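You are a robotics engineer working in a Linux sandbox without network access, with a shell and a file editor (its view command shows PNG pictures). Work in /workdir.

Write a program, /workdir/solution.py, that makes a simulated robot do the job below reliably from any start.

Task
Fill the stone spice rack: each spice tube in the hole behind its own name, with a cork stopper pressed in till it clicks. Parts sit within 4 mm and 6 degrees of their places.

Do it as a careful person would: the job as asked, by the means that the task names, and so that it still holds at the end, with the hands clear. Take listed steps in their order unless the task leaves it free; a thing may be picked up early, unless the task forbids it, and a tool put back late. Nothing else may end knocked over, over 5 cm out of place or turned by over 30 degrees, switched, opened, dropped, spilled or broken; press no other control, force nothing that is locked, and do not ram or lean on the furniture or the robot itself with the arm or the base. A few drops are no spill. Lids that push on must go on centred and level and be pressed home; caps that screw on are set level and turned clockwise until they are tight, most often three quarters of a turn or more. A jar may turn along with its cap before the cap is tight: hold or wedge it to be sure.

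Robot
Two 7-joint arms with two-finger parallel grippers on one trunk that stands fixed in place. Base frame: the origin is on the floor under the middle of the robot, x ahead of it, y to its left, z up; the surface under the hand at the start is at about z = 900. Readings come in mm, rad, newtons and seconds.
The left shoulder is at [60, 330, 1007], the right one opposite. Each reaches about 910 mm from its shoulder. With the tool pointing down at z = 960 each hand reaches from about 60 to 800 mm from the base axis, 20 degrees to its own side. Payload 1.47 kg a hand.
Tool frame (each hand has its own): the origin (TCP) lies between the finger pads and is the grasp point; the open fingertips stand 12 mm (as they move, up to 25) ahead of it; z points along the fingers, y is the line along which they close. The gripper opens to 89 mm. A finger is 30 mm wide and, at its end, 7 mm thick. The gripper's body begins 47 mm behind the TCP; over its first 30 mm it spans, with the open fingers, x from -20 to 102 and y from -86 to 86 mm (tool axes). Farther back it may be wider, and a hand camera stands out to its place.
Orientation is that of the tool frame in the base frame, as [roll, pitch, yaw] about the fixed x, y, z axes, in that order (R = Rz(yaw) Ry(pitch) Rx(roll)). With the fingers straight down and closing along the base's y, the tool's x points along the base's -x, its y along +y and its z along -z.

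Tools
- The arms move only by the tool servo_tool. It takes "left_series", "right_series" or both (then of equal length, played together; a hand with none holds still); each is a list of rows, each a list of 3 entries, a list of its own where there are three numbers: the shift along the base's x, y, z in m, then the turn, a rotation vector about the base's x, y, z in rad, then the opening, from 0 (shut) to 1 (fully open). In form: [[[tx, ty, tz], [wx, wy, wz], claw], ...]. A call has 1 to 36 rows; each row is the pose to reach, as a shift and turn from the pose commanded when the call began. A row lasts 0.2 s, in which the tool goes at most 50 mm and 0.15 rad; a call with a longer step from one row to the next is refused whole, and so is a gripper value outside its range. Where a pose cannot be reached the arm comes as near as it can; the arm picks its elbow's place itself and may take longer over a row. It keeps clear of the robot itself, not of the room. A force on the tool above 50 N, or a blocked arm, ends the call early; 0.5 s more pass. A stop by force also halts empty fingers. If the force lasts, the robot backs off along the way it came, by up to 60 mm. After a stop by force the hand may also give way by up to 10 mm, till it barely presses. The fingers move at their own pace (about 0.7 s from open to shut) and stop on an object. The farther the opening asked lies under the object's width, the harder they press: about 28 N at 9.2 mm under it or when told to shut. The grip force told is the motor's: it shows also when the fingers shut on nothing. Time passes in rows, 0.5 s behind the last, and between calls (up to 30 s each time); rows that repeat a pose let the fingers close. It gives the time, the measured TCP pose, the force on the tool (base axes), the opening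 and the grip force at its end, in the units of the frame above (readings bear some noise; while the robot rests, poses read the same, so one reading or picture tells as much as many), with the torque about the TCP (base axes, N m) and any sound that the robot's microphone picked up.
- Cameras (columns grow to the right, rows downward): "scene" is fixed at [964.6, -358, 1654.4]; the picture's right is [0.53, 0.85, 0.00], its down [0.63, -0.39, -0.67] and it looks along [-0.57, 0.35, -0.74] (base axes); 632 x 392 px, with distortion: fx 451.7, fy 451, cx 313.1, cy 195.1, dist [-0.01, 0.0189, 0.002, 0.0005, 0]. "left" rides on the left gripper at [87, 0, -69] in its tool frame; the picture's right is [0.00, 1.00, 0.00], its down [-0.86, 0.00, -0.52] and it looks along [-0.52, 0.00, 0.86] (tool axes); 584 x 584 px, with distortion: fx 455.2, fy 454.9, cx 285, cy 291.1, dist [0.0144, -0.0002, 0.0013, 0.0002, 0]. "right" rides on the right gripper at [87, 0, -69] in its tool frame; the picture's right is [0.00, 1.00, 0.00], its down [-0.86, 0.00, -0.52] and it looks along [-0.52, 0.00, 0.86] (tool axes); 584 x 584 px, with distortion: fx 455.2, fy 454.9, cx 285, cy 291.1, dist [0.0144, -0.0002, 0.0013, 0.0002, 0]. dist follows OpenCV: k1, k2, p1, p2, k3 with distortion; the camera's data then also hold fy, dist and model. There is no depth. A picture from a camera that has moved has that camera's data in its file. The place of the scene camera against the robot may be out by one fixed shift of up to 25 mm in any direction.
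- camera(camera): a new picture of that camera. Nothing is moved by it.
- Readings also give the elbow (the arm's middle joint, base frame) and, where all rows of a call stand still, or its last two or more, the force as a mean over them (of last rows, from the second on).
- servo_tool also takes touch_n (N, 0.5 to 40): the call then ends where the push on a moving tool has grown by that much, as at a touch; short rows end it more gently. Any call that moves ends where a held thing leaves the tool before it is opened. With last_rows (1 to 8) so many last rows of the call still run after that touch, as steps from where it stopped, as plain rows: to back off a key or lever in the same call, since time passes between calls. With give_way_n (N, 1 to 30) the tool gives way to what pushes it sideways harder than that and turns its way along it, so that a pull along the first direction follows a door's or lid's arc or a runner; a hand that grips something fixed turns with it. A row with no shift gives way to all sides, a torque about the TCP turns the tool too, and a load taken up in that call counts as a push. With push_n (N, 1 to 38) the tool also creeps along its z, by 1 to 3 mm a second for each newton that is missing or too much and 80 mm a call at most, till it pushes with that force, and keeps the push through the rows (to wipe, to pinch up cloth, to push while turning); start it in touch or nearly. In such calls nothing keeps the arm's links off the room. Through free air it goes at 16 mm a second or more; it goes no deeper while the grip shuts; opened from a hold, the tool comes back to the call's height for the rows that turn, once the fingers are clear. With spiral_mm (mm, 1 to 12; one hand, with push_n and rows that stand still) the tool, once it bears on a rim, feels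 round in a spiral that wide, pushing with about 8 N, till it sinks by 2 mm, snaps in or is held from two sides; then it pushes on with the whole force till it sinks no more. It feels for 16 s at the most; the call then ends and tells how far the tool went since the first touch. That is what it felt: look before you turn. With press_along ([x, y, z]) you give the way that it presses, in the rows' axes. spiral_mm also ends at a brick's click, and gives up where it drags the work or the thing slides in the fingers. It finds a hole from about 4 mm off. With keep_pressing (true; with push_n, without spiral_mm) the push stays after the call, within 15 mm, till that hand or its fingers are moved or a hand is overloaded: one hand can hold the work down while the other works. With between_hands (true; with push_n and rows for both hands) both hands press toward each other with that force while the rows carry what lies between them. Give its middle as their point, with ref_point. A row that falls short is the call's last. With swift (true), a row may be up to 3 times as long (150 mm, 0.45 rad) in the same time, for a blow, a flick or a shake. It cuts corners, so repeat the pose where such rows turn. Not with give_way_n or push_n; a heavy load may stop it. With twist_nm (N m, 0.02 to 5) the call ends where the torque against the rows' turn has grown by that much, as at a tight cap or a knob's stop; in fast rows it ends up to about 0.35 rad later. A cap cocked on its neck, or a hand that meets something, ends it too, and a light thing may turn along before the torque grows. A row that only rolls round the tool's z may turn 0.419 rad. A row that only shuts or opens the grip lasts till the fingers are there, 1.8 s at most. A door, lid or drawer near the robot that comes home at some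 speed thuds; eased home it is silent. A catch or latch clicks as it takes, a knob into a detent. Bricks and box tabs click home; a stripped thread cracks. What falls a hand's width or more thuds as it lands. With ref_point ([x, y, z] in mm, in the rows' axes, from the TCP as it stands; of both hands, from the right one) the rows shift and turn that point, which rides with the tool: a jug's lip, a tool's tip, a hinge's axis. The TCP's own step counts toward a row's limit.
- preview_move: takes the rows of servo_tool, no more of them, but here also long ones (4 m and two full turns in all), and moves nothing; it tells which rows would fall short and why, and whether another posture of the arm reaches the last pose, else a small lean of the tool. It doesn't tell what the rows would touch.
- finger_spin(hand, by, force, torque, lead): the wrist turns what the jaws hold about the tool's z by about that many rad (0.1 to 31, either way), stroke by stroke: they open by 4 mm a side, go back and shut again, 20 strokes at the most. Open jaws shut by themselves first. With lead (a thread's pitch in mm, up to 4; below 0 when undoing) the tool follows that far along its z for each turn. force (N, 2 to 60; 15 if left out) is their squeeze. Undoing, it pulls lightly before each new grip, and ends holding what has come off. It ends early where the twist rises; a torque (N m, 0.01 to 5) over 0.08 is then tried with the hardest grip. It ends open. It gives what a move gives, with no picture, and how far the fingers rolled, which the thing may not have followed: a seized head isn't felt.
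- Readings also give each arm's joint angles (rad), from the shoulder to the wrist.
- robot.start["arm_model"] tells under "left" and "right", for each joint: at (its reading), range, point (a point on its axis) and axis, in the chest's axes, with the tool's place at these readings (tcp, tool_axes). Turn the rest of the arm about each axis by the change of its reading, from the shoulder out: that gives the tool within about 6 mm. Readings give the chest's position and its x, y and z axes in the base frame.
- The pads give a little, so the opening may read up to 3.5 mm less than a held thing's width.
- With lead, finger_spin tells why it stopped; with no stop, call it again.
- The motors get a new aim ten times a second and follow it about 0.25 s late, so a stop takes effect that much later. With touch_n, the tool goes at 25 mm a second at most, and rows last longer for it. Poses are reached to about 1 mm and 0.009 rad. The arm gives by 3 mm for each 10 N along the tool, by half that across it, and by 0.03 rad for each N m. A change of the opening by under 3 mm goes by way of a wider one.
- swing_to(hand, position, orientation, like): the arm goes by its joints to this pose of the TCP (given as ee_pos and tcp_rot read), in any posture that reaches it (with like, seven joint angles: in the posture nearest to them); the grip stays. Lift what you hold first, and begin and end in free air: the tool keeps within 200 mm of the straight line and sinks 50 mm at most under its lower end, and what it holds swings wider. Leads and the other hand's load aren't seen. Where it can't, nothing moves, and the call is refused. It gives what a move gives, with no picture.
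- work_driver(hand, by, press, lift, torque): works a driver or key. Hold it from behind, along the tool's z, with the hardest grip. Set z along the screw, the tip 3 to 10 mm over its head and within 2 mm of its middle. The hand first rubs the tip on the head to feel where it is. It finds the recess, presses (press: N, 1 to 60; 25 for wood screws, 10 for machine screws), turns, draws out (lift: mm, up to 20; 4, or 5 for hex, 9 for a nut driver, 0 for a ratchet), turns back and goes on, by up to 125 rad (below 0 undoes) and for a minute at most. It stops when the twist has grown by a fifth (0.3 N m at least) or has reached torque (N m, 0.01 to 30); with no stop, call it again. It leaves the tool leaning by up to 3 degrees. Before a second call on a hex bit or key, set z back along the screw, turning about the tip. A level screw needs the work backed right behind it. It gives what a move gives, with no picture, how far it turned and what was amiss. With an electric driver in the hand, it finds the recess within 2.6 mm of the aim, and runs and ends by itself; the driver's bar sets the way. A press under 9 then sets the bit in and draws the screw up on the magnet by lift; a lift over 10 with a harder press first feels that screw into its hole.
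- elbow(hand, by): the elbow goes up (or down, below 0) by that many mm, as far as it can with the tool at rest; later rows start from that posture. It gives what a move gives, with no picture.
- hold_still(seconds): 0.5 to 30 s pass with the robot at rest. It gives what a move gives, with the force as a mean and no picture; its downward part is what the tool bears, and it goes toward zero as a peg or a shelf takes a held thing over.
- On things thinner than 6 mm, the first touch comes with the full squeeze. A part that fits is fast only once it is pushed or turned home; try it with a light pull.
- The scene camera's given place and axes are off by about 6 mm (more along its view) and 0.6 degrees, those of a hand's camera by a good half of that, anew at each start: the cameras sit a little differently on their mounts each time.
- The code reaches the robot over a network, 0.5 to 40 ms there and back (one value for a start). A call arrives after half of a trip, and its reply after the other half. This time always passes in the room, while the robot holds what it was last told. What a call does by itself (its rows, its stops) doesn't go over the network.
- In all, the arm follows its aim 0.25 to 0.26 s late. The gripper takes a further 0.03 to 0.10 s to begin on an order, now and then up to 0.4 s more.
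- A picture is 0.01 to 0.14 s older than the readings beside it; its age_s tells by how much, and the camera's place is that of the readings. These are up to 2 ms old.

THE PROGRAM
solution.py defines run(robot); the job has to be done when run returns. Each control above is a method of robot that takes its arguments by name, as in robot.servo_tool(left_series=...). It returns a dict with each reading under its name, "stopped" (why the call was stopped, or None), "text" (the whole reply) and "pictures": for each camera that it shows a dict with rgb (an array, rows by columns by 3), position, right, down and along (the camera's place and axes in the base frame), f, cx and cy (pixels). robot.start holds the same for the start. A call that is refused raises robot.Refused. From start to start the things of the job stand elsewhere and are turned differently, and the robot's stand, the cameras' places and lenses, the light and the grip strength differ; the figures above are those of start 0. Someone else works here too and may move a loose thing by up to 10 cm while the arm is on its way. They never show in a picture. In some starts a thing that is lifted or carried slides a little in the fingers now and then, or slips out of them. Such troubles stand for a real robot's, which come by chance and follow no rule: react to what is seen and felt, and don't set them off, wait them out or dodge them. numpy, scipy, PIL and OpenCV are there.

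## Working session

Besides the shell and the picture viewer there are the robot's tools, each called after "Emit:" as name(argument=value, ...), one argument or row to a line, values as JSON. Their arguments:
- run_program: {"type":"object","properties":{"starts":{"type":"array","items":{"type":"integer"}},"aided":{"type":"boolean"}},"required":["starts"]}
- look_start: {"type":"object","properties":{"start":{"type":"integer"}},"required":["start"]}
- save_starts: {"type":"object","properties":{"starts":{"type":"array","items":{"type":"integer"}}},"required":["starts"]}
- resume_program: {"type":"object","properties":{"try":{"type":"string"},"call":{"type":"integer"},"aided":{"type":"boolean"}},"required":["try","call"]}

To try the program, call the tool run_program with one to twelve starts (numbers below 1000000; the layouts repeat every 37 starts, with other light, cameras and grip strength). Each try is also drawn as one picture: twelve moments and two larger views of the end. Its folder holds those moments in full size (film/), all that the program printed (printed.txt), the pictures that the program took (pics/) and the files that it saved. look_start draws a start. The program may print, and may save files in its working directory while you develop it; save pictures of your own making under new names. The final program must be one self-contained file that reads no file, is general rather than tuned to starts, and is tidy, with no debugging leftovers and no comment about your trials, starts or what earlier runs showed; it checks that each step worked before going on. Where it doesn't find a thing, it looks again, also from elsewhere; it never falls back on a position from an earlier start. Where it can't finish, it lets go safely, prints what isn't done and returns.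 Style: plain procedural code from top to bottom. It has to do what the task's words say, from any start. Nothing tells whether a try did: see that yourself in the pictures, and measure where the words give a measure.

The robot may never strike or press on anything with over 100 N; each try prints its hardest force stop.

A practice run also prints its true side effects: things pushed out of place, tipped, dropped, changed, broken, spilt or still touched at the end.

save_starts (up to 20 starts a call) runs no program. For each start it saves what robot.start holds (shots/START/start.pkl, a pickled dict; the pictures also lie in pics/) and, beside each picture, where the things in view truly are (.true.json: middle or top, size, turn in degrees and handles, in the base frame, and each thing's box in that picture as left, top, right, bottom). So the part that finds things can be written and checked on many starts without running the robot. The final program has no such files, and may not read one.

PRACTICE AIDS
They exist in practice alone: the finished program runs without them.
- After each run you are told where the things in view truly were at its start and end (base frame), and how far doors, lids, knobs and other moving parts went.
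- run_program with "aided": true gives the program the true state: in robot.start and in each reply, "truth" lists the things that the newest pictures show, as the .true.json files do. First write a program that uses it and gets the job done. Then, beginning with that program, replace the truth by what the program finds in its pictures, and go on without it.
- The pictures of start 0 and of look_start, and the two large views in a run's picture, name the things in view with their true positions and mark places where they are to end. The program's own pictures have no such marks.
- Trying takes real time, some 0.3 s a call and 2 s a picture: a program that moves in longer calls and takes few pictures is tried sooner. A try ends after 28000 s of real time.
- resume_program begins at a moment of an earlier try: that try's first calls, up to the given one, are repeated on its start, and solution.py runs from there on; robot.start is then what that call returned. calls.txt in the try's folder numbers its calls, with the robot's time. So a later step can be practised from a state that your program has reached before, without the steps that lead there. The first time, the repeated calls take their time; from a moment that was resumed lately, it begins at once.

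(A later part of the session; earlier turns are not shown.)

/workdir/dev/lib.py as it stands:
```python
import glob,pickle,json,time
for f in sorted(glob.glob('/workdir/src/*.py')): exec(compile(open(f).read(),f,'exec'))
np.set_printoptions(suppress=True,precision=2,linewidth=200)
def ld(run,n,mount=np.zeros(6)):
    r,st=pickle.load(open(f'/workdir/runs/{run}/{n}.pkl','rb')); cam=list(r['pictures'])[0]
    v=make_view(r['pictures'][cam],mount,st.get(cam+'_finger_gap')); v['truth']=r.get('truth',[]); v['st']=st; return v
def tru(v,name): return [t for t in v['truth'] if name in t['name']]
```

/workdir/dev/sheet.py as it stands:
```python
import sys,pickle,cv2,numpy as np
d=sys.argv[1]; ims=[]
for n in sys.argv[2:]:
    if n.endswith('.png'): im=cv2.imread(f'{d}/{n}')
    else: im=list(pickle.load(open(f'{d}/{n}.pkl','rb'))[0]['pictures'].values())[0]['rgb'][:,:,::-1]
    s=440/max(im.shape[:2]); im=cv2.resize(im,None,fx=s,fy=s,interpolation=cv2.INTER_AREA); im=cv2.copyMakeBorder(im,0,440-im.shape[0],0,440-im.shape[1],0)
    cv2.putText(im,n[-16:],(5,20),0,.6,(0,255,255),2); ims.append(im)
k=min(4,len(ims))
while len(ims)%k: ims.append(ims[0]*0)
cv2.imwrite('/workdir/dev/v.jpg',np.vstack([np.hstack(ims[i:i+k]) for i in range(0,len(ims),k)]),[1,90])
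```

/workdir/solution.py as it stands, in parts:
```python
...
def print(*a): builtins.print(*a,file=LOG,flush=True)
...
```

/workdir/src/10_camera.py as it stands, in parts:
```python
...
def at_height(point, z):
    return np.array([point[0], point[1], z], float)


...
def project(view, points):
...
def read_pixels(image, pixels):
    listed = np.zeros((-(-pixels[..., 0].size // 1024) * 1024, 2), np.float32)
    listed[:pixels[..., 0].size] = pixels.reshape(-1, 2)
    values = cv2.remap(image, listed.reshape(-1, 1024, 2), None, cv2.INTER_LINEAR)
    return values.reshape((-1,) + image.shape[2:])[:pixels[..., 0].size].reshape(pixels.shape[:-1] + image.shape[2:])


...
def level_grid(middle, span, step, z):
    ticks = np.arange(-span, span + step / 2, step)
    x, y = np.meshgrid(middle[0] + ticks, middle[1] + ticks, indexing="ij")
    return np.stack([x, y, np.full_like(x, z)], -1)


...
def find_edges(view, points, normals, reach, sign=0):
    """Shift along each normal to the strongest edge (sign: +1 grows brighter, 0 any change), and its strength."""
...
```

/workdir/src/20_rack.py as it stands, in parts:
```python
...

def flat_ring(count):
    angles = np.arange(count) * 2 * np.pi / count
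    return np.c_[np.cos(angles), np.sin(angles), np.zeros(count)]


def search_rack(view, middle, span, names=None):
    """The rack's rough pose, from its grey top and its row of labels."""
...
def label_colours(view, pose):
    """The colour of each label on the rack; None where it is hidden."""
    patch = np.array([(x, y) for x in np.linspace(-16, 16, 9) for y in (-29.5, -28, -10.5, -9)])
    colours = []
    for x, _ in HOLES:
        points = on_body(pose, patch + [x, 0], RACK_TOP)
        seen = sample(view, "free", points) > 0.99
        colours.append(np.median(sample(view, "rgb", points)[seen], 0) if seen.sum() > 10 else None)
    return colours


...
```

```bash
cd /workdir; cut -c1-900 runs/008_start0/log.txt; python dev/sheet.py runs/008_start0 a0 a1 a2 a3 a4 a5 i0 i1 i2 i5 i6 sp
```

```text
swing right [ 0.1 -0.3  0.2] [ 0.003  0.001 -0.002] [-0.799, -0.88, 0.405, 2.18, 0.557, 1.304, -0.466] [-61.0, -175.1, 1231.8] 3.0 []
swing left [0.1 0.2 0.1] [ 0.001  0.001 -0.001] [0.864, -0.855, -0.382, 2.175, -0.571, 1.312, 0.55] [-47.4, 485.6, 1235.8] 7.2 []
{'stopped': None, 'text': 'left hand would fall short: row 2 (row 2: joint 1 at its end (1 is at the shoulder); short by 221.0 mm and 0.314 rad; no clear posture reaches the last pose from here)', 'left hand would fall short': 'row 2 (row 2: joint 1 at its end (1 is at the shoulder); short by 221.0 mm and 0.314 rad; no clear posture reaches the last pose from here)', 'truth': [{'name': 'stone spice rack', 'centre': [518.0, 7.0, 919.0], 'size': [315.0, 75.0, 38.0], 'yaw': -162.0, 'tilt': 0, 'foot_top_z': [900.0, 938.0]}, {'name': 'cinnamon tube', 'centre': [491.0, 252.0, 963.0], 'size': [27.0, 27.0, 110.0], 'yaw': -114.0, 'tilt': 0, 'foot_top_z': [908.0, 1018.0]}, {'name': 'cloves tube', 'centre': [547.0, 229.0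, 963.0], 'size': [27.0, 27.0, 110.0], 'yaw': -89.0, 'tilt': 0, 'foot_top_z': [908.0, 1018.0]}, {'name': 'star anise tube', 'centre': [490.0, 300.0, 963.0], 'size': [27.0, 27.0, 110
{'stopped': None, 'text': 'every row is in reach', 'every row is in reach': '', 'truth': [{'name': 'stone spice rack', 'centre': [518.0, 7.0, 919.0], 'size': [315.0, 75.0, 38.0], 'yaw': -162.0, 'tilt': 0, 'foot_top_z': [900.0, 938.0]}, {'name': 'cinnamon tube', 'centre': [491.0, 252.0, 963.0], 'size': [27.0, 27.0, 110.0], 'yaw': -114.0, 'tilt': 0, 'foot_top_z': [908.0, 1018.0]}, {'name': 'cloves tube', 'centre': [547.0, 229.0, 963.0], 'size': [27.0, 27.0, 110.0], 'yaw': -89.0, 'tilt': 0, 'foot_top_z': [908.0, 1018.0]}, {'name': 'star anise tube', 'centre': [490.0, 300.0, 963.0], 'size': [27.0, 27.0, 110.0], 'yaw': -64.0, 'tilt': 0, 'foot_top_z': [908.0, 1018.0]}, {'name': 'cardamom tube', 'centre': [546.0, 325.0, 963.0], 'size': [27.0, 27.0, 110.0], 'yaw': -114.0, 'tilt': 0, 'foot_top_z': [908.0, 1018.0]}, {'name': 'orange peel tube', 'centre': [491.0, 204.0, 963.0], 'size': [27.0, 27.0,
 l [ 545.3  183.3 1102. ] e [ 1.1 -0.5  0.7] [ 6. -2. -1.] F [0.2, 0.9, 0.0] g 40.4 0.1  
 l [ 545.3  183.3 1052. ] e [-0.3  0.  -0.8] [-2.  2. -2.] F [-0.1, 0.2, -0.4] g 40.4 0.0  
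 l [ 545.3  183.3 1002. ] e [-0.   0.6  9.9] [-1.  1. -1.] F [-0.4, 0.7, 1.9] g 40.4 0.0 stopped in row 2 (left hand): the force on the tool changed  
 l [ 545.3  183.3 1002. ] e [ 1.9 -0.3  9.9] [ -1. -10.  -2.] F [0.4, -1.0, 13.7] g 26.6 28.2  
 l [ 545.3  183.3 1137. ] e [-2.2  0.8  0.5] [-0.  2. -1.] F [0.1, 1.0, -0.5] g 26.6 27.6  
 l [ 522.4   -6.5 1137. ] e [-1.4 -1.6  1.8] [-3. -1.  5.] F [0.1, 0.4, -0.2] g 26.6 28.5  
 l [ 519.1   -7.6 1060. ] e [ 0.6 -0.7  1.2] [-6. -2. -0.] F [0.1, -0.1, -0.2] g 26.6 27.8  
still l [ 519.1   -7.6 1050. ] e [ 0.9 -0.8  0.7] [-3. -1. -0.] F [-0.2, 0.8, 0.0] g 26.6 28.2  
still l [ 519.1   -7.6 1045. ] e [ 0.7 -0.9  0.6] [-3. -1. -0.] F [0.0, -0.1, -1.1] g 26.6 28.2  
still l [ 519.1   -7.6 1040. ] e [ 0.  -0.4  0.5] [-3. -1. -0.] F [-0.2, 1.0, -0.3] g 26.6 27.9  
still l [ 519.1   -7.6 1040. ] e [ 0.1 -0.3  0.3] [-3. -1. -0.] F [0.4, -1.1, -0.5] g 26.6 28.0  
still l [ 519.1   -7.6 1040. ] e [ 0.1 -0.2  0.3] [-3. -1. -0.] F [1.4, -0.3, 0.4] g 26.6 27.9  
still l [ 519.1   -7.6 1042. ] e [ 0.4 -0.3  0.4] [-3. -1. -0.] F [-0.7, -0.2, -0.2] g 26.6 27.9  
still l [ 519.1   -7.6 1044. ] e [-0.4 -1.   0.6] [-3. -1. -0.] F [-0.2, 0.8, -0.9] g 26.6 27.9  
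side l [ 520.    -7.3 1044. ] e [-0.3 -0.4  0.4] [-3. -1. -0.] F [-0.3, -0.2, -0.6] g 26.6 28.2  
side l [ 521.   -7. 1044.] e [ 0.1 -0.   0.1] [-3. -1.  2.] F [0.4, -0.1, -0.9] g 26.6 28.1  
side l [ 521.9   -6.7 1044. ] e [ 0.8 -0.1  1.4] [-3. -1.  2.] F [-0.6, -0.3, -0.8] g 26.6 28.0  
side l [ 521.   -7. 1044.] e [-0.4 -0.1  0.6] [-3. -1. -0.] F [0.4, -0.2, 0.2] g 26.6 27.9  
side l [ 520.    -7.3 1044. ] e [-0.  -0.8  0.5] [-3. -1. -0.] F [-0.7, 0.1, 0.0] g 26.6 27.5  
side l [ 519.1   -7.6 1044. ] e [ 0.1 -0.1  0.5] [-3. -1. -0.] F [-0.4, -0.1, -0.3] g 26.6 28.0  
side l [ 521.   -7. 1044.] e [-0.1 -0.2  0.2] [-3. -1. -0.] F [0.2, -0.4, 0.4] g 26.6 28.0  
side l [ 519.1   -7.6 1044. ] e [ 0.1 -0.   0.2] [-3. -1. -0.] F [0.3, 0.4, -0.1] g 26.6 28.0  
up l [ 519.1   -7.6 1038. ] e [-0.1  0.8  1.4] [-2. -4.  2.] F [0.2, 0.6, 1.8] g 26.6 27.7  
try 0 0 l [ 519.1   -7.6 1018. ] e [ 0.5 -0.   1.7] [-2. -4. -0.] F [1.5, 0.5, -0.2] g 26.6 28.1  
   foot 0.787395513001845 -0.46884880467248846 925.7111810702829 Ff,Fl 1.581093271630204 0.0120027665851557 [0.05, -0.06, 0.01]
up l [ 519.1   -7.6 1038. ] e [ 0.1 -0.6  1.7] [-2. -3. -0.] F [0.4, 0.5, 1.1] g 26.6 28.4  
up l [ 520.5   -7.1 1038. ] e [ 0.3 -0.1  0.1] [-2.  1.  1.] F [0.3, -0.5, -0.7] g 26.6 28.0  
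try 1.5 0 l [ 520.5   -7.1 1018. ] e [-0.2 -0.1  1. ] [-3. -1. -0.] F [0.2, 0.5, -0.1] g 26.6 27.8  
   foot 1.294759320386646 -0.30525714985430985 925.0002735921269 Ff,Fl 0.3447198004465044 0.4137248592725873 [0.02, 0.02, 0.0]
up l [ 520.5   -7.1 1038. ] e [0.7 0.3 1.1] [-4.  1. -0.] F [0.1, 0.2, -0.2] g 26.6 27.8  
up l [ 517.6   -8.1 1038. ] e [1.1 0.3 2.3] [-2. -3.  2.] F [1.1, 0.7, 1.2] g 26.6 28.2  
try -1.5 0 l [ 517.6   -8.1 1018. ] e [ 1.2  0.4 21.8] [-2. -5.  2.] F [1.4, 1.6, 1.3] g 26.6 28.2 stopped in row 2 (left hand): the force on the tool changed  
   foot 0.0902052600370311 -0.308824603523893 945.8150048788988 Ff,Fl 1.8259063138131306 1.0890666339473194 [0.13, -0.11, -0.01]
up l [ 517.6   -8.1 1038. ] e [0.7 0.2 2.1] [-1. -8. -0.] F [2.8, 1.0, 1.2] g 26.6 27.7  
up l [ 518.6   -6.2 1038. ] e [0.7 0.2 2.7] [-4.  1. -0.] F [0.1, -0.2, -0.1] g 26.6 27.5  
try 0 1.5 l [ 518.6   -6.2 1018. ] e [0.5 0.4 1.8] [-3. -1. -0.] F [0.7, -0.4, -0.2] g 26.6 27.6  
   foot 0.5861152929574533 1.3970423662088212 925.8002735921268 Ff,Fl 0.5421327636566284 -0.5967345025805246 [0.0, -0.02, -0.01]
up l [ 518.6   -6.2 1038. ] e [0.3 0.5 2.6] [-4.  1. -0.] F [0.4, -0.5, -0.6] g 26.6 28.1  
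up l [ 519.5   -9.  1038. ] e [ 0.3 -0.2  2.6] [-2.  2.  1.] F [-0.3, 0.3, 0.0] g 26.6 27.7  
try 0 -1.5 l [ 519.5   -9.  1018. ] e [ 0.2  0.  22.3] [-2.  2.  1.] F [0.4, 0.5, 0.5] g 26.6 27.9 stopped in row 2 (left hand): the force on the tool changed  
   foot -0.02019519831825461 -1.6673424897735765 946.2931053461423 Ff,Fl 0.5349311037055351 0.3519214603975978 [0.05, -0.03, 0.02]
up l [ 519.5   -9.  1038. ] e [ 0.2 -0.1  2.5] [-2.  2.  1.] F [-0.6, 1.9, -1.0] g 26.6 28.1  
up l [ 521.9   -6.7 1038. ] e [-0.4  0.6  2.4] [-3. -1.  2.] F [0.4, 1.1, -0.8] g 26.6 27.8  
try 3 0 l [ 521.9   -6.7 1018. ] e [-0.1  0.1  3.2] [-6.  3. -1.] F [-1.8, -1.8, 0.5] g 26.6 28.2  
   foot 2.4366315703894186 -0.36376533698902036 927.1846250356452 Ff,Fl -2.2681323192061815 -1.155671139456371 [-0.07, 0.12, -0.03]
up l [ 521.9   -6.7 1038. ] e [-0.  -0.3  1.9] [ 4. -1. -0.] F [-0.2, -0.1, -0.5] g 26.6 28.0  
up l [ 516.2   -8.5 1038. ] e [1.  0.  2.9] [ 3. -6.  1.] F [1.4, 0.2, 0.0] g 26.6 27.9  
try -3 0 l [ 516.2   -8.5 1018. ] e [ 1.1  0.  22.9] [ 3. -4. -1.] F [0.2, -0.8, 0.0] g 26.6 27.6 stopped in row 2 (left hand): the force on the tool changed  
   foot -1.4902223244386725 -0.20242895786403606 946.9185576297704 Ff,Fl -0.05700229224092722 -0.8226486119111124 [0.08, -0.14, -0.02]
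up l [ 516.2   -8.5 1038. ] e [0.5 0.  3.2] [ 4. -8.  1.] F [2.7, 1.4, 0.9] g 26.6 27.9  
up l [ 518.1   -4.7 1038. ] e [-0.2  0.   3.4] [ 2. -1. -1.] F [-0.1, 0.1, -0.3] g 26.6 28.0  
try 0 3 l [ 518.1   -4.7 1018. ] e [ 0.5 -0.8 16.1] [-5. -1. -1.] F [0.8, -0.7, -1.0] g 26.6 27.4 stopped in row 5 (left hand): the force on the tool changed  
   foot 0.2032057269297649 1.6721164260399988 940.1009221875241 Ff,Fl 0.5445333169736597 -0.9129531569065653 [-0.09, -0.08, 0.0]
up l [ 518.1   -4.7 1038. ] e [ 0.2 -0.4  0. ] [-6. -6. -3.] F [1.6, -1.4, -1.8] g 26.6 28.5  
up l [ 520.   -10.4 1038. ] e [0.2 1.4 0.1] [10.  4. -1.] F [-0.9, 3.2, -0.5] g 26.6 28.3  
try 0 -3 l [ 520.   -10.4 1018. ] e [0.2 1.7 0.2] [8. 4. 0.] F [-1.4, 2.4, 0.4] g 26.6 28.1  
   foot 0.6439417054037692 -0.556403243749414 924.2003336402247 Ff,Fl -0.589838336313341 2.7151594312332947 [0.23, 0.06, -0.01]
up l [ 520.   -10.4 1038. ] e [-0.4  1.7 -1. ] [ 8. -1.  0.] F [0.2, 2.2, -1.1] g 26.6 28.1  
 l [ 521.6   -5.7 1034. ] e [-0.6  0.2 -0.2] [-1. -0. -2.] F [-0.4, 0.3, -0.9] g 26.6 28.0  
spiral l [ 521.6   -5.7 1034. ] e [ -4.4   1.4 -22.1] [-23.  -5.  -2.] F [0.0, -5.6, 9.5] g 26.6 27.8  ['the left tool went since the first touch: [-3.6, 1.0, -0.2]']
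time_s: 77.0
left_ee_pos: [517.2, -4.3, 1011.9]
left_tcp_rot: [3.114, -0.539, 0.326]
left_ft_force: [0.0, -5.6, 9.5]
left_mean force: [-0.3, -0.24, 6.83]
left_wrist_torque: [-0.41, 0.0, 0.0]
left_finger_gap: 26.6
left_grasp_force: 27.8
left_joint angles: [1.241, 0.119, -0.482, 1.915, -0.525, 0.902, 1.374]
left_elbow: [107.5, 262.8, 1292.1]
right_ee_pos: [419.9, -330.1, 1199.8]
right_tcp_rot: [-3.14, -0.539, 0.0]
right_ft_force: [0.1, -1.0, -0.5]
right_mean force: [0.0, 0.06, 0.02]
right_wrist_torque: [-0.01, 0.0, 0.01]
right_finger_gap: 88.8
right_grasp_force: 0.1
right_joint angles: [-0.796, -0.878, 0.405, 2.182, 0.555, 1.302, -0.466]
right_elbow: [-61.9, -175.5, 1232.0]
left joints allow a turn about the tool's z of: [4.363, -1.745]
the left tool went since the first touch: [-3.6, 1.0, -0.2]
chest position: [-0.3, -0.0, 1007.0]
chest axes: [[1.0, 0.0, 0.0001], [0.0, 1.0, 0.0001], [-0.0001, -0.0001, 1.0]] 77.0
```

View /workdir/dev/v.jpg

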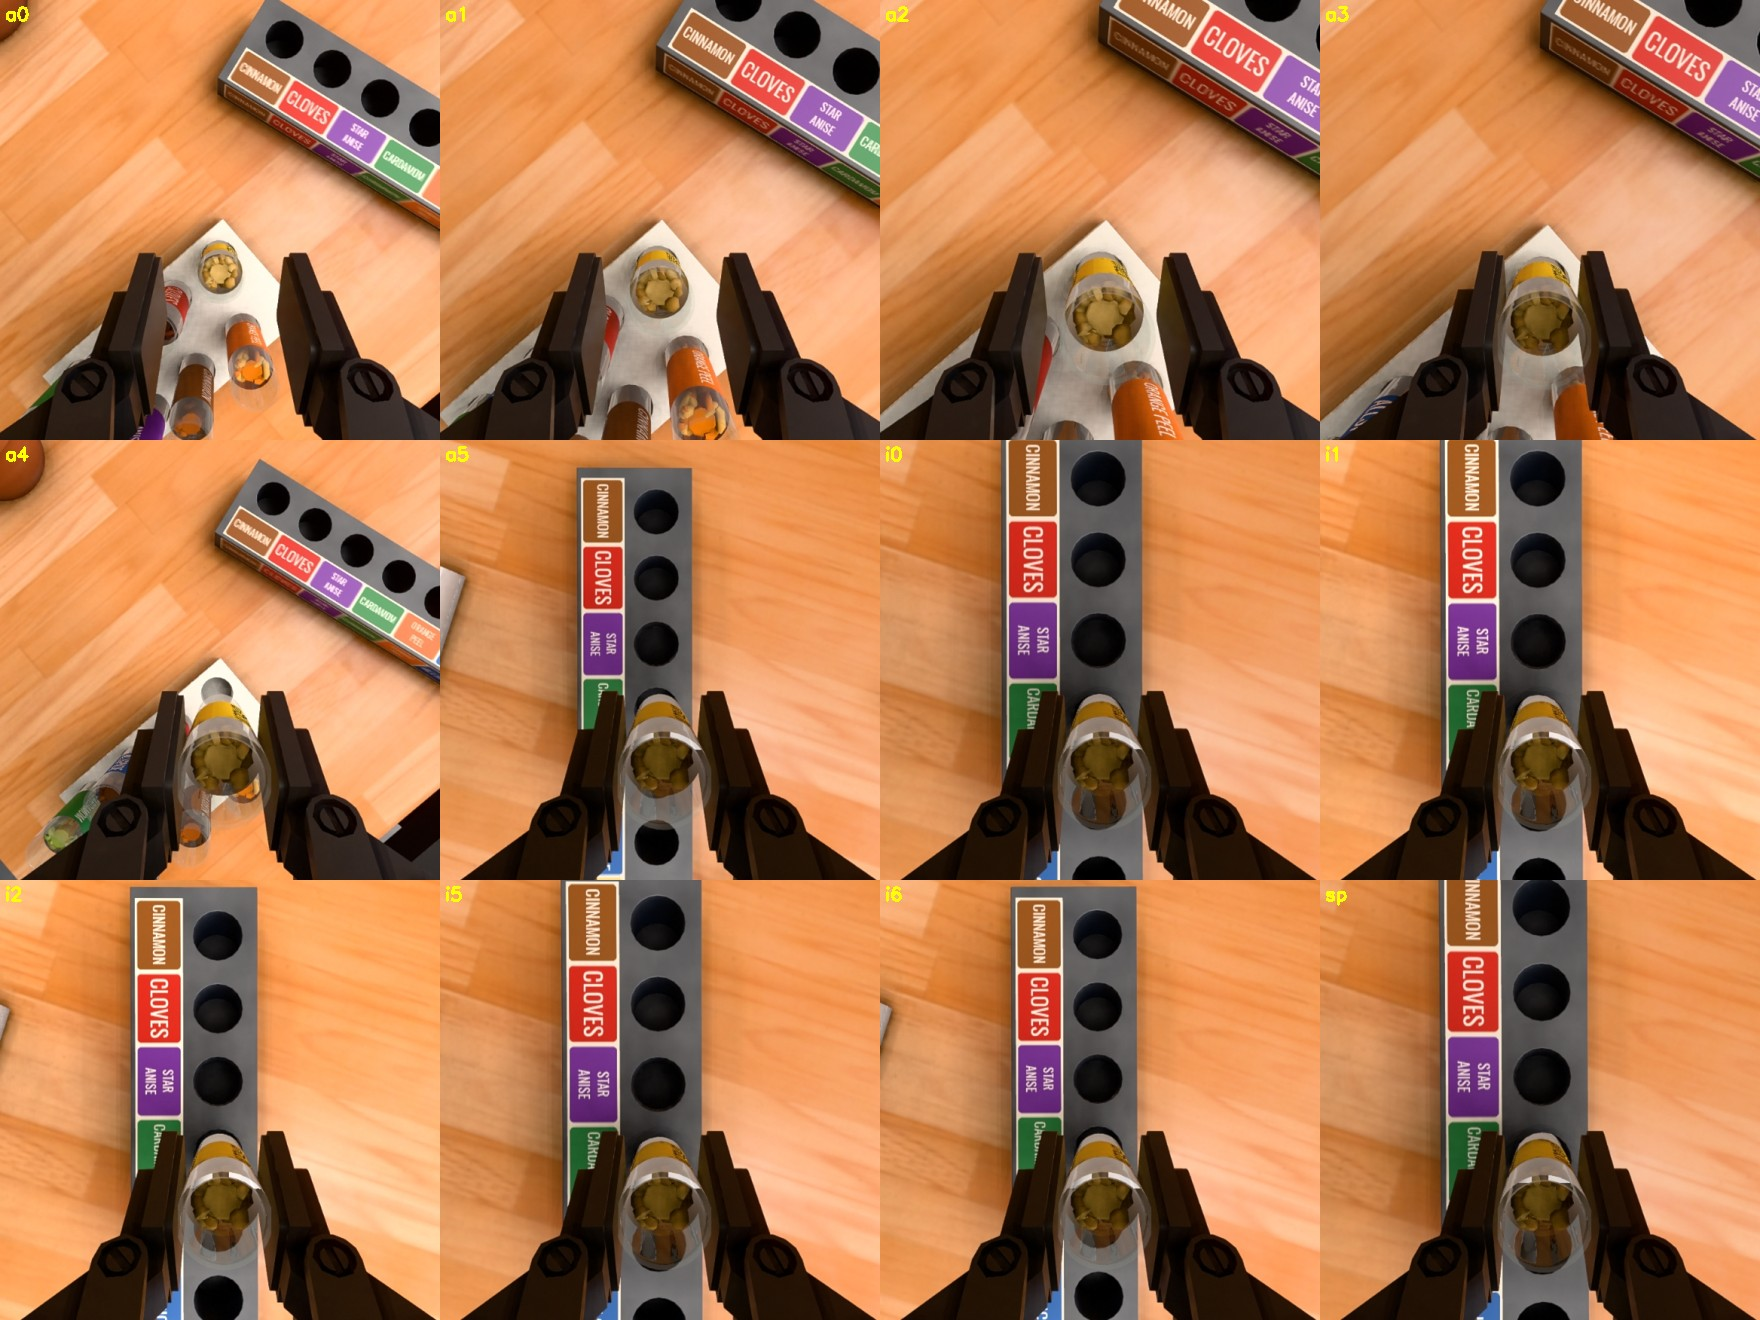

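```bash
cd /workdir; cat > dev/crop.py <<'E'
import sys,pickle,cv2,numpy as np
ims=[]
for a in sys.argv[1:]:
    f,x,y,w=a.split(','); x,y,w=int(x),int(y),int(w)
    im=cv2.imread(f'/workdir/runs/{f}') if f.endswith('.png') else list(pickle.load(open(f'/workdir/runs/{f}.pkl','rb'))[0]['pictures'].values())[0]['rgb'][:,:,::-1]
    im=cv2.resize(cv2.getRectSubPix(np.ascontiguousarray(im),(w,w),(x,y)),(560,560),interpolation=cv2.INTER_CUBIC); ims.append(im)
k=min(3,len(ims))
while len(ims)%k: ims.append(ims[0]*0)
cv2.imwrite('/workdir/dev/v.jpg',np.vstack([np.hstack(ims[i:i+k]) for i in range(0,len(ims),k)]),[1,92])
E
python dev/crop.py 008_start0/a0,290,430,260 008_start0/a4,290,430,260 008_start0/a5,290,430,260 007_start1/left_t0,250,290,400 007_start1/left_t1,290,290,440 007_start23/left_t0,290,290,400
```

```text
(no output)
```

View /workdir/dev/v.jpg

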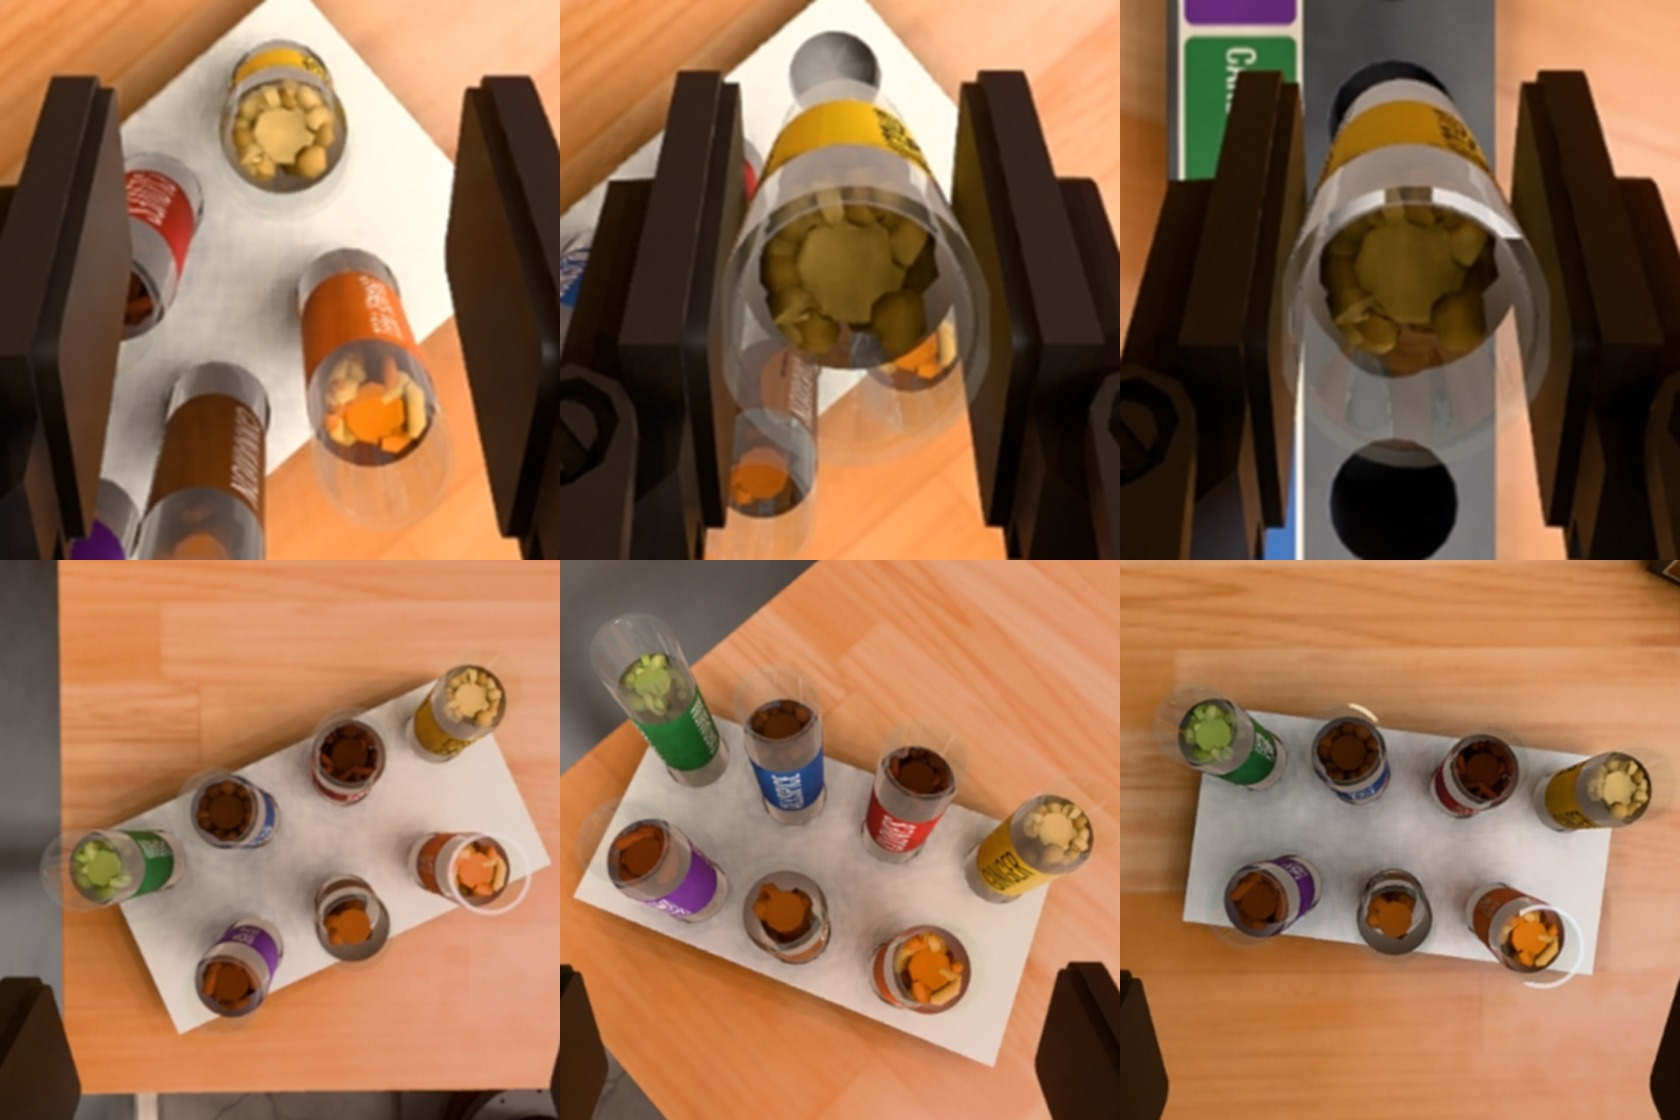

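```bash
cd /workdir; cat > src/15_shapes.py <<'E'
# ---------------------------------------------------------------- round things in pictures


def unit(vector):
    return vector / (np.linalg.norm(vector, axis=-1, keepdims=True) + 1e-9)


def flat_ring(count):
    angles = np.arange(count) * 2 * np.pi / count
    return np.c_[np.cos(angles), np.sin(angles), np.zeros(count)]


def ring_map(views, grid, radius, faint=0.04):
    """For each cell of a level grid, how clearly (0 to 1) the views show a circle of this radius round it."""
    step = grid[1, 0, 0] - grid[0, 0, 0]
    ticks = np.arange(-int(radius / step) - 3, int(radius / step) + 4) * step
    spoke = ticks[:, None] + 1j * ticks[None]
    ring = np.exp(-((np.abs(spoke) - radius) / step) ** 2)
    ring /= ring.sum()
    facing = ring * np.exp(2j * np.angle(spoke))
    total, in_view = 0, 0
    for view in views:
        pixels = project(view, grid)
        image = cv2.GaussianBlur(read_pixels(view["log"], pixels), (0, 0), 0.6)
        free = cv2.erode(read_pixels(view["free"], pixels), np.ones((3, 3)))
        slope = np.gradient(image, axis=0) + 1j * np.gradient(image, axis=1)
        edge = (slope ** 2).mean(2)
        edge *= free / (np.abs(edge) + faint ** 2)
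        total += sum(cv2.filter2D(np.float32(part(edge)), -1, part(facing), borderType=cv2.BORDER_CONSTANT)
                     for part in (np.real, np.imag))
        in_view += cv2.filter2D(free, -1, ring, borderType=cv2.BORDER_CONSTANT)
    return total / np.maximum(in_view + 0.1, 0.6)


def peaks(score, grid, least, apart, count):
    """The places of the highest scores, no two of them close together."""
    score, found = score.copy(), []
    while len(found) < count and score.max() > least:
        cell = np.unravel_index(np.argmax(score), score.shape)
        found.append(grid[cell])
        score[np.linalg.norm(grid - grid[cell], axis=-1) < apart] = -np.inf
    return found


def band_outline(eye, foot, axis, radius, low, high):
    """Points and tangents on the outline of a band round an axis: top circle, near half of the lower one, sides."""
    to_eye = eye - foot - axis * ((eye - foot) @ axis)
    near, distance = unit(to_eye + 1e-6), np.linalg.norm(to_eye)
    side = np.cross(axis, near)
    edge = np.arccos(min(radius / max(distance, 1e-6), 1.0))
    angles = np.r_[np.arange(48) * np.pi / 24, np.linspace(-edge, edge, 21), np.repeat([edge, -edge], 6)]
    heights = np.r_[np.full(48, high), np.full(21, low), np.tile(np.linspace(low, high, 8)[1:-1], 2)]
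    spokes = np.cos(angles)[:, None] * near + np.sin(angles)[:, None] * side
    tangents = np.cross(axis, spokes)
    tangents[-12:] = axis
    shown = np.r_[np.ones(48, bool), np.full(33, distance > radius + 4)]
    return (foot + radius * spokes + heights[:, None] * axis)[shown], tangents[shown]


def fit_outline(views, shape, pose_of, start, reaches, spread):
    """Moves a band (shape: radius, low, high) onto the edges in the views.

    pose_of turns the numbers that are fitted into the band's foot and axis; spread is how far each may stray.
    Gives the numbers and the share of the outline in view that lies on an edge.
    """
    numbers, share = np.array(start, float), 0.0
    for reach in reaches:
        foot, axis = pose_of(numbers)
        marks, in_view = [], 0
        for view in views:
            points, tangents = band_outline(view["at"], foot, axis, *shape)
            across = unit(np.cross(points - view["at"], tangents))
            shift, strength = find_edges(view, points, across, reach)
            marks.append(np.c_[points - foot, across, shift][strength > 0.015])
            in_view += (strength > 0).sum()
        marks = np.vstack(marks)
        if len(marks) < 15:
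            return numbers, 0.0

        def misses(trial):
            new_foot, new_axis = pose_of(trial)
            moved = new_foot - foot + np.cross(np.cross(axis, new_axis), marks[:, :3])
            return np.r_[(moved * marks[:, 3:6]).sum(1) - marks[:, 6], 0.2 * (trial - start) / spread]

        fit = least_squares(misses, numbers, loss="cauchy", f_scale=reach / 4, x_scale=spread)
        numbers, share = fit.x, (np.abs(fit.fun[:len(marks)]) < 0.45).sum() / in_view
    return numbers, share


def fit_standing(views, shape, foot, reaches=(2.5, 1.5, 1.0)):
    """Refines the place of an upright thing: its foot and the share of its outline that fits."""
    place, share = fit_outline(views, shape, lambda xy: (at_height(xy, foot[2]), UP), foot[:2], reaches,
                               np.full(2, 5.0))
    return at_height(place, foot[2]), share
E
python - <<'E'
import re
s=open('/workdir/src/20_rack.py').read()
s=s.replace('''def flat_ring(count):
    angles = np.arange(count) * 2 * np.pi / count
    return np.c_[np.cos(angles), np.sin(angles), np.zeros(count)]


''','')
s=s.replace('(-29.5, -28, -10.5, -9)','(-31.5, -30, -11, -9.5)')
open('/workdir/src/20_rack.py','w').write(s)
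E
cat > dev/t7.py <<'E'
exec(open('/workdir/dev/lib.py').read())
M=pickle.load(open('/workdir/dev/mounts.pkl','rb'))
ims=[]
for s in [1,8,18,23,27,0]:
    V=[ld(f'007_start{s}',f'left_{n}',M[s,'left']) for n in ['s1','t0','t1']]
    T={t['name']:np.array(t['centre']) for v in V[1:2] for t in tru(v,'tube') if t['name'].endswith('tube')}
    mid=np.mean(list(T.values()),0)
    for vs in (V[:1],V[1:2],V[1:]):
        g=level_grid(mid,200,1.25,987); t0=time.time(); sc=ring_map(vs,g,13.5); t0=time.time()-t0
        P=peaks(sc,g,0.1,24,10)
        print(s,len(vs),round(t0,2),[(round(float(sc[tuple(np.round((p-g[0,0])[:2]/1.25).astype(int))]),2),round(float(min(np.linalg.norm((p-t)[:2]) for t in T.values())))) for p in P])
        ims.append(np.clip(sc[::-1,::-1]*400,0,255).astype(np.uint8))
    # geometry
    for n,c in T.items():
        best=[]
        for hi in np.arange(74,85,1.0):
            f,q=fit_standing(V[1:],(13.5,27,hi),at_height(c,908)); best.append(q)
        b2=[]
        for lo in np.arange(22,44,2.0):
            f,q=fit_standing(V[1:],(13.5,lo,74+np.argmax(best)),at_height(c,908)); b2.append(q)
        f,q=fit_standing(V[1:],(13.5,22+2*np.argmax(b2),74+np.argmax(best)),at_height(c,908))
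        if s in (1,23): print('   ',n,74+np.argmax(best),22+2*np.argmax(b2),round(q,2),(f-c)[:2])
cv2.imwrite('/workdir/dev/v.jpg',np.vstack([np.hstack(ims[i:i+6]) for i in range(0,18,6)]))
E
python dev/t7.py
```

```text
1 1 0.08 [(0.66, 2), (0.62, 3), (0.58, 3), (0.56, 2), (0.56, 4), (0.52, 3), (0.49, 4), (0.37, 20), (0.37, 212), (0.35, 22)]
1 1 0.07 [(0.73, 2), (0.73, 1), (0.72, 1), (0.67, 2), (0.6, 2), (0.58, 2), (0.55, 3), (0.45, 129), (0.41, 107), (0.32, 79)]
1 2 0.13 [(0.69, 2), (0.67, 4), (0.67, 3), (0.67, 1), (0.63, 3), (0.53, 3), (0.45, 129), (0.44, 4), (0.41, 107), (0.31, 75)]
    cinnamon tube 75 26 0.61 [-0.05 -0.51]
    cloves tube 84 38 0.7 [0.5  0.54]
    star anise tube 84 40 0.77 [0.54 0.7 ]
    cardamom tube 74 42 0.57 [ 0.33 -0.1 ]
    orange peel tube 84 40 0.84 [-0.19  0.78]
    allspice tube 84 40 0.72 [0.74 0.63]
    ginger tube 84 40 0.73 [0.08 0.59]
8 1 0.06 [(0.68, 2), (0.63, 15), (0.6, 15), (0.59, 3), (0.59, 2), (0.52, 15), (0.51, 18), (0.45, 150), (0.44, 17), (0.41, 11)]
8 1 0.06 [(0.73, 3), (0.71, 127), (0.7, 2), (0.69, 62), (0.68, 73), (0.68, 97), (0.68, 2), (0.66, 3), (0.64, 4), (0.64, 3)]
8 2 0.12 [(0.75, 1), (0.71, 127), (0.68, 97), (0.66, 3), (0.61, 5), (0.59, 5), (0.58, 3), (0.56, 62), (0.56, 2), (0.51, 74)]
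18 1 0.06 [(0.83, 202), (0.72, 1), (0.71, 2), (0.67, 3), (0.58, 2), (0.57, 4), (0.57, 2), (0.53, 168), (0.52, 3), (0.48, 208)]
18 1 0.06 [(0.8, 2), (0.78, 1), (0.71, 1), (0.65, 2), (0.63, 2), (0.55, 4), (0.52, 3), (0.46, 116), (0.46, 126), (0.44, 146)]
18 2 0.13 [(0.73, 2), (0.7, 3), (0.68, 3), (0.63, 1), (0.62, 3), (0.53, 3), (0.49, 3), (0.46, 116), (0.46, 126), (0.44, 146)]
23 1 0.07 [(0.84, 155), (0.82, 146), (0.74, 2), (0.72, 2), (0.7, 3), (0.67, 2), (0.66, 2), (0.66, 2), (0.58, 5), (0.48, 130)]
23 1 0.07 [(0.76, 2), (0.75, 2), (0.69, 2), (0.67, 2), (0.62, 2), (0.6, 140), (0.59, 2), (0.53, 4), (0.38, 93), (0.38, 110)]
23 2 0.12 [(0.72, 2), (0.69, 3), (0.69, 3), (0.67, 2), (0.6, 2), (0.6, 140), (0.57, 2), (0.48, 5), (0.38, 110), (0.37, 114)]
    cinnamon tube 75 30 0.55 [-0.41  0.9 ]
    cloves tube 84 40 0.75 [ 0.39 -0.04]
    star anise tube 80 24 0.54 [-1.14  2.29]
    cardamom tube 75 42 0.65 [0.1  0.12]
    orange peel tube 84 38 0.83 [-0.03 -0.35]
    allspice tube 84 40 0.67 [0.02 0.04]
    ginger tube 84 42 0.73 [-0.4  0.4]
27 1 0.07 [(0.87, 101), (0.86, 109), (0.85, 106), (0.85, 187), (0.85, 124), (0.85, 130), (0.84, 155), (0.74, 2), (0.72, 2), (0.7, 2)]
27 1 0.07 [(0.82, 3), (0.76, 2), (0.69, 6), (0.63, 5), (0.62, 3), (0.6, 14), (0.53, 4), (0.34, 15), (0.3, 30), (0.28, 165)]
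27 2 0.14 [(0.76, 2), (0.69, 3), (0.66, 6), (0.65, 5), (0.61, 6), (0.6, 5), (0.5, 5), (0.45, 138), (0.35, 149), (0.28, 165)]
0 1 0.07 [(0.83, 181), (0.82, 162), (0.76, 3), (0.75, 3), (0.7, 5), (0.69, 4), (0.68, 4), (0.66, 10), (0.62, 4), (0.51, 122)]
0 1 0.07 [(0.76, 3), (0.75, 2), (0.71, 3), (0.69, 4), (0.63, 3), (0.56, 5), (0.52, 5), (0.44, 123), (0.44, 130), (0.39, 136)]
0 2 0.14 [(0.73, 2), (0.69, 3), (0.67, 5), (0.66, 2), (0.64, 4), (0.54, 3), (0.5, 6), (0.44, 123), (0.44, 130), (0.39, 136)]
```

```bash
cd /workdir; cat > dev/t7.py <<'E'
exec(open('/workdir/dev/lib.py').read())
M=pickle.load(open('/workdir/dev/mounts.pkl','rb'))
D=[]
for s in [1,18,23,27,0]:
    V=[ld(f'007_start{s}',f'left_{n}',M[s,'left']) for n in ['t0','t1']]
    D+=[(V,np.array(t['centre'])) for t in tru(V[0],'tube') if t['name'].endswith('tube')]
def sc(sh):
    r=[fit_standing(V,sh,at_height(c,908)) for V,c in D]
    return round(np.mean([q for f,q in r]),3), np.std([(f-c)[:2] for (f,q),(V,c) in zip(r,D)],0)
for hi in range(83,92): print('hi',hi,sc((13.5,40,hi)))
for lo in range(36,45): print('lo',lo,sc((13.5,lo,86)))
for r in (13.2,13.5,13.7,13.9,14.1): print('r',r,sc((r,40,86)))
E
python dev/t7.py
```

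```text
hi 83 (np.float64(0.604), array([1.08, 0.79]))
hi 84 (np.float64(0.646), array([1.09, 0.77]))
hi 85 (np.float64(0.703), array([1.08, 0.77]))
hi 86 (np.float64(0.725), array([1.11, 0.8 ]))
hi 87 (np.float64(0.705), array([1.11, 0.8 ]))
hi 88 (np.float64(0.639), array([1.11, 0.83]))
hi 89 (np.float64(0.563), array([1.12, 0.92]))
hi 90 (np.float64(0.498), array([1.14, 1.01]))
hi 91 (np.float64(0.461), array([1.15, 1.09]))
lo 36 (np.float64(0.645), array([1.13, 0.91]))
lo 37 (np.float64(0.667), array([1.14, 0.88]))
lo 38 (np.float64(0.687), array([1.14, 0.85]))
lo 39 (np.float64(0.707), array([1.13, 0.82]))
lo 40 (np.float64(0.725), array([1.11, 0.8 ]))
lo 41 (np.float64(0.739), array([1.1 , 0.79]))
lo 42 (np.float64(0.737), array([1.1 , 0.79]))
lo 43 (np.float64(0.719), array([1.09, 0.79]))
lo 44 (np.float64(0.704), array([1.08, 0.79]))
r 13.2 (np.float64(0.596), array([1.03, 0.68]))
r 13.5 (np.float64(0.725), array([1.11, 0.8 ]))
r 13.7 (np.float64(0.727), array([1.12, 0.85]))
r 13.9 (np.float64(0.649), array([1.11, 0.85]))
r 14.1 (np.float64(0.554), array([1.13, 0.93]))
```

```bash
cd /workdir; cat > dev/t8.py <<'E'
exec(open('/workdir/dev/lib.py').read())
M=pickle.load(open('/workdir/dev/mounts.pkl','rb'))
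ims=[]
for s in [1,8,27,0]:
    V=[ld(f'007_start{s}',f'right_{n}',M[s,'right']) for n in ['s0','s1','c0','c2','c4']]
    T=[np.array(t['centre']) for v in V[1:2] for t in tru(v,'cork')]
    for vs in (V[1:2],V[:2]):
        g=level_grid([580,-250],330,1.25,927); sc=ring_map(vs,g,15)
        P=peaks(sc,g,0.1,24,12)
        print(s,len(vs),[(round(float(sc[tuple(np.round((p-g[0,0])[:2]/1.25).astype(int))]),2),round(float(min(np.linalg.norm((p-t)[:2]) for t in T))),round(float(fit_standing(vs,(15,13,27),at_height(p,900))[1]),2)) for p in P])
    for z,r in [(1050,120),(1050,110),(1050,130),(1030,120),(1070,120)]:
        g=level_grid([750,-300],500,2.5,z); sc=ring_map(V[:2],g,r); P=peaks(sc,g,0.02,200,3)
        print('  pot',z,r,[(round(float(sc[tuple(np.round((p-g[0,0])[:2]/2.5).astype(int))]),2),p[:2]) for p in P])
    ims+=[v['rgb'][:,:,::-1] for v in V[:2]]
cv2.imwrite('/workdir/dev/v.jpg',cv2.resize(np.vstack([np.hstack(ims[i:i+4]) for i in range(0,8,4)]),None,fx=.7,fy=.7))
E
python dev/t8.py
```

```text
1 1 [(0.81, 0, 0.91), (0.78, 2, 0.56), (0.75, 1, 0.68), (0.75, 0, 0.72), (0.7, 0, 0.67), (0.7, 1, 0.73), (0.68, 2, 0.56), (0.48, 158, 0.45), (0.47, 146, 0.37), (0.46, 137, 0.38), (0.46, 177, 0.52), (0.3, 235, 0.54)]
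1 2 [(0.88, 158, 0.4), (0.87, 208, 0.54), (0.87, 215, 0.35), (0.87, 185, 0.56), (0.83, 229, 0.3), (0.81, 0, 0.91), (0.75, 0, 0.53), (0.73, 1, 0.42), (0.72, 170, 0.27), (0.71, 1, 0.49), (0.7, 0, 0.39), (0.7, 2, 0.53)]
  pot 1050 120 [(0.3, array([ 775. , -452.5])), (0.25, array([485.,  90.])), (0.2, array([ 372.5, -155. ]))]
  pot 1050 110 [(0.31, array([ 767.5, -445. ])), (0.24, array([495.,  85.])), (0.22, array([ 425. , -102.5]))]
  pot 1050 130 [(0.27, array([ 782.5, -460. ])), (0.27, array([475. ,  97.5])), (0.16, array([ 360. , -157.5]))]
  pot 1030 120 [(0.32, array([ 782.5, -457.5])), (0.24, array([485.,  95.])), (0.21, array([ 365. , -147.5]))]
  pot 1070 120 [(0.28, array([485. ,  87.5])), (0.28, array([ 770., -445.])), (0.17, array([ 382.5, -152.5]))]
8 1 [(0.87, 222, 0.37), (0.87, 204, 0.38), (0.86, 221, 0.35), (0.86, 181, 0.43), (0.86, 188, 0.42), (0.86, 228, 0.36), (0.85, 243, 0.32), (0.76, 2, 0.7), (0.76, 0, 0.78), (0.73, 2, 0.69), (0.71, 0, 0.65), (0.7, 1, 0.53)]
8 2 [(0.77, 2, 0.7), (0.76, 0, 0.78), (0.72, 176, 0.38), (0.72, 216, 0.3), (0.72, 217, 0.29), (0.71, 0, 0.6), (0.71, 200, 0.29), (0.71, 1, 0.5), (0.71, 0, 0.65), (0.7, 1, 0.53), (0.69, 224, 0.3), (0.68, 240, 0.26)]
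  pot 1050 120 [(0.32, array([720. ,  87.5])), (0.24, array([487.5,  55. ])), (0.23, array([ 737.5, -542.5]))]
  pot 1050 110 [(0.3, array([712.5,  77.5])), (0.27, array([ 730. , -527.5])), (0.24, array([ 382.5, -277.5]))]
  pot 1050 130 [(0.33, array([732.5,  97.5])), (0.27, array([482.5,  65. ])), (0.21, array([ 740. , -552.5]))]
  pot 1030 120 [(0.33, array([720. ,  87.5])), (0.26, array([ 742.5, -545. ])), (0.23, array([482.5,  92.5]))]
  pot 1070 120 [(0.3, array([722.5,  92.5])), (0.27, array([492.5,  57.5])), (0.22, array([ 720. , -302.5]))]
27 1 [(0.84, 2, 0.62), (0.83, 1, 0.67), (0.79, 0, 0.83), (0.76, 3, 0.63), (0.72, 4, 0.67), (0.71, 3, 0.56), (0.71, 3, 0.65), (0.4, 171, 0.54), (0.33, 145, 0.43), (0.31, 74, 0.36), (0.3, 117, 0.35), (0.28, 81, 0.43)]
27 2 [(0.88, 235, 0.37), (0.88, 279, 0.43), (0.87, 304, 0.33), (0.87, 332, 0.31), (0.87, 317, 0.33), (0.87, 258, 0.41), (0.87, 243, 0.4), (0.83, 1, 0.67), (0.79, 0, 0.8), (0.76, 3, 0.63), (0.71, 3, 0.56), (0.59, 4, 0.4)]
  pot 1050 120 [(0.29, array([777.5, 105. ])), (0.28, array([ 457.5, -152.5])), (0.26, array([ 732.5, -505. ]))]
  pot 1050 110 [(0.31, array([ 730., -495.])), (0.3, array([767.5,  97.5])), (0.25, array([ 900., -180.]))]
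  pot 1050 130 [(0.26, array([625., 125.])), (0.24, array([ 770. , -567.5])), (0.21, array([ 447.5, -160. ]))]
  pot 1030 120 [(0.3, array([780. , 107.5])), (0.29, array([ 740., -510.])), (0.26, array([ 455. , -152.5]))]
  pot 1070 120 [(0.28, array([625. , 112.5])), (0.24, array([ 760. , -547.5])), (0.23, array([ 460. , -152.5]))]
0 1 [(0.81, 0, 0.99), (0.78, 1, 0.63), (0.74, 3, 0.58), (0.72, 1, 0.6), (0.71, 1, 0.49), (0.7, 2, 0.63), (0.68, 1, 0.52), (0.45, 60, 0.38), (0.35, 79, 0.39), (0.33, 71, 0.37), (0.3, 356, 0.25), (0.3, 130, 0.37)]
0 2 [(0.88, 256, 0.37), (0.88, 124, 0.32), (0.88, 210, 0.43), (0.88, 197, 0.43), (0.88, 230, 0.51), (0.87, 288, 0.35), (0.81, 0, 0.99), (0.79, 1, 0.49), (0.76, 2, 0.43), (0.75, 162, 0.34), (0.73, 2, 0.57), (0.72, 1, 0.6)]
  pot 1050 120 [(0.61, array([ 672.5, -505. ])), (0.39, array([ 822.5, -170. ])), (0.27, array([585., 160.]))]
  pot 1050 110 [(0.66, array([ 670. , -492.5])), (0.38, array([ 895. , -172.5])), (0.29, array([487.5, 117.5]))]
  pot 1050 130 [(0.42, array([ 675., -515.])), (0.4, array([ 845. , -172.5])), (0.27, array([612.5, 120. ]))]
  pot 1030 120 [(0.66, array([ 677.5, -507.5])), (0.41, array([ 842.5, -172.5])), (0.29, array([477.5, 130. ]))]
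  pot 1070 120 [(0.44, array([ 670., -500.])), (0.35, array([ 815., -170.])), (0.26, array([482.5, 122.5]))][ WARN:0@15.584] global loadsave.cpp:1063 imwrite_ Unsupported depth image for selected encoder is fallbacked to CV_8U.
```

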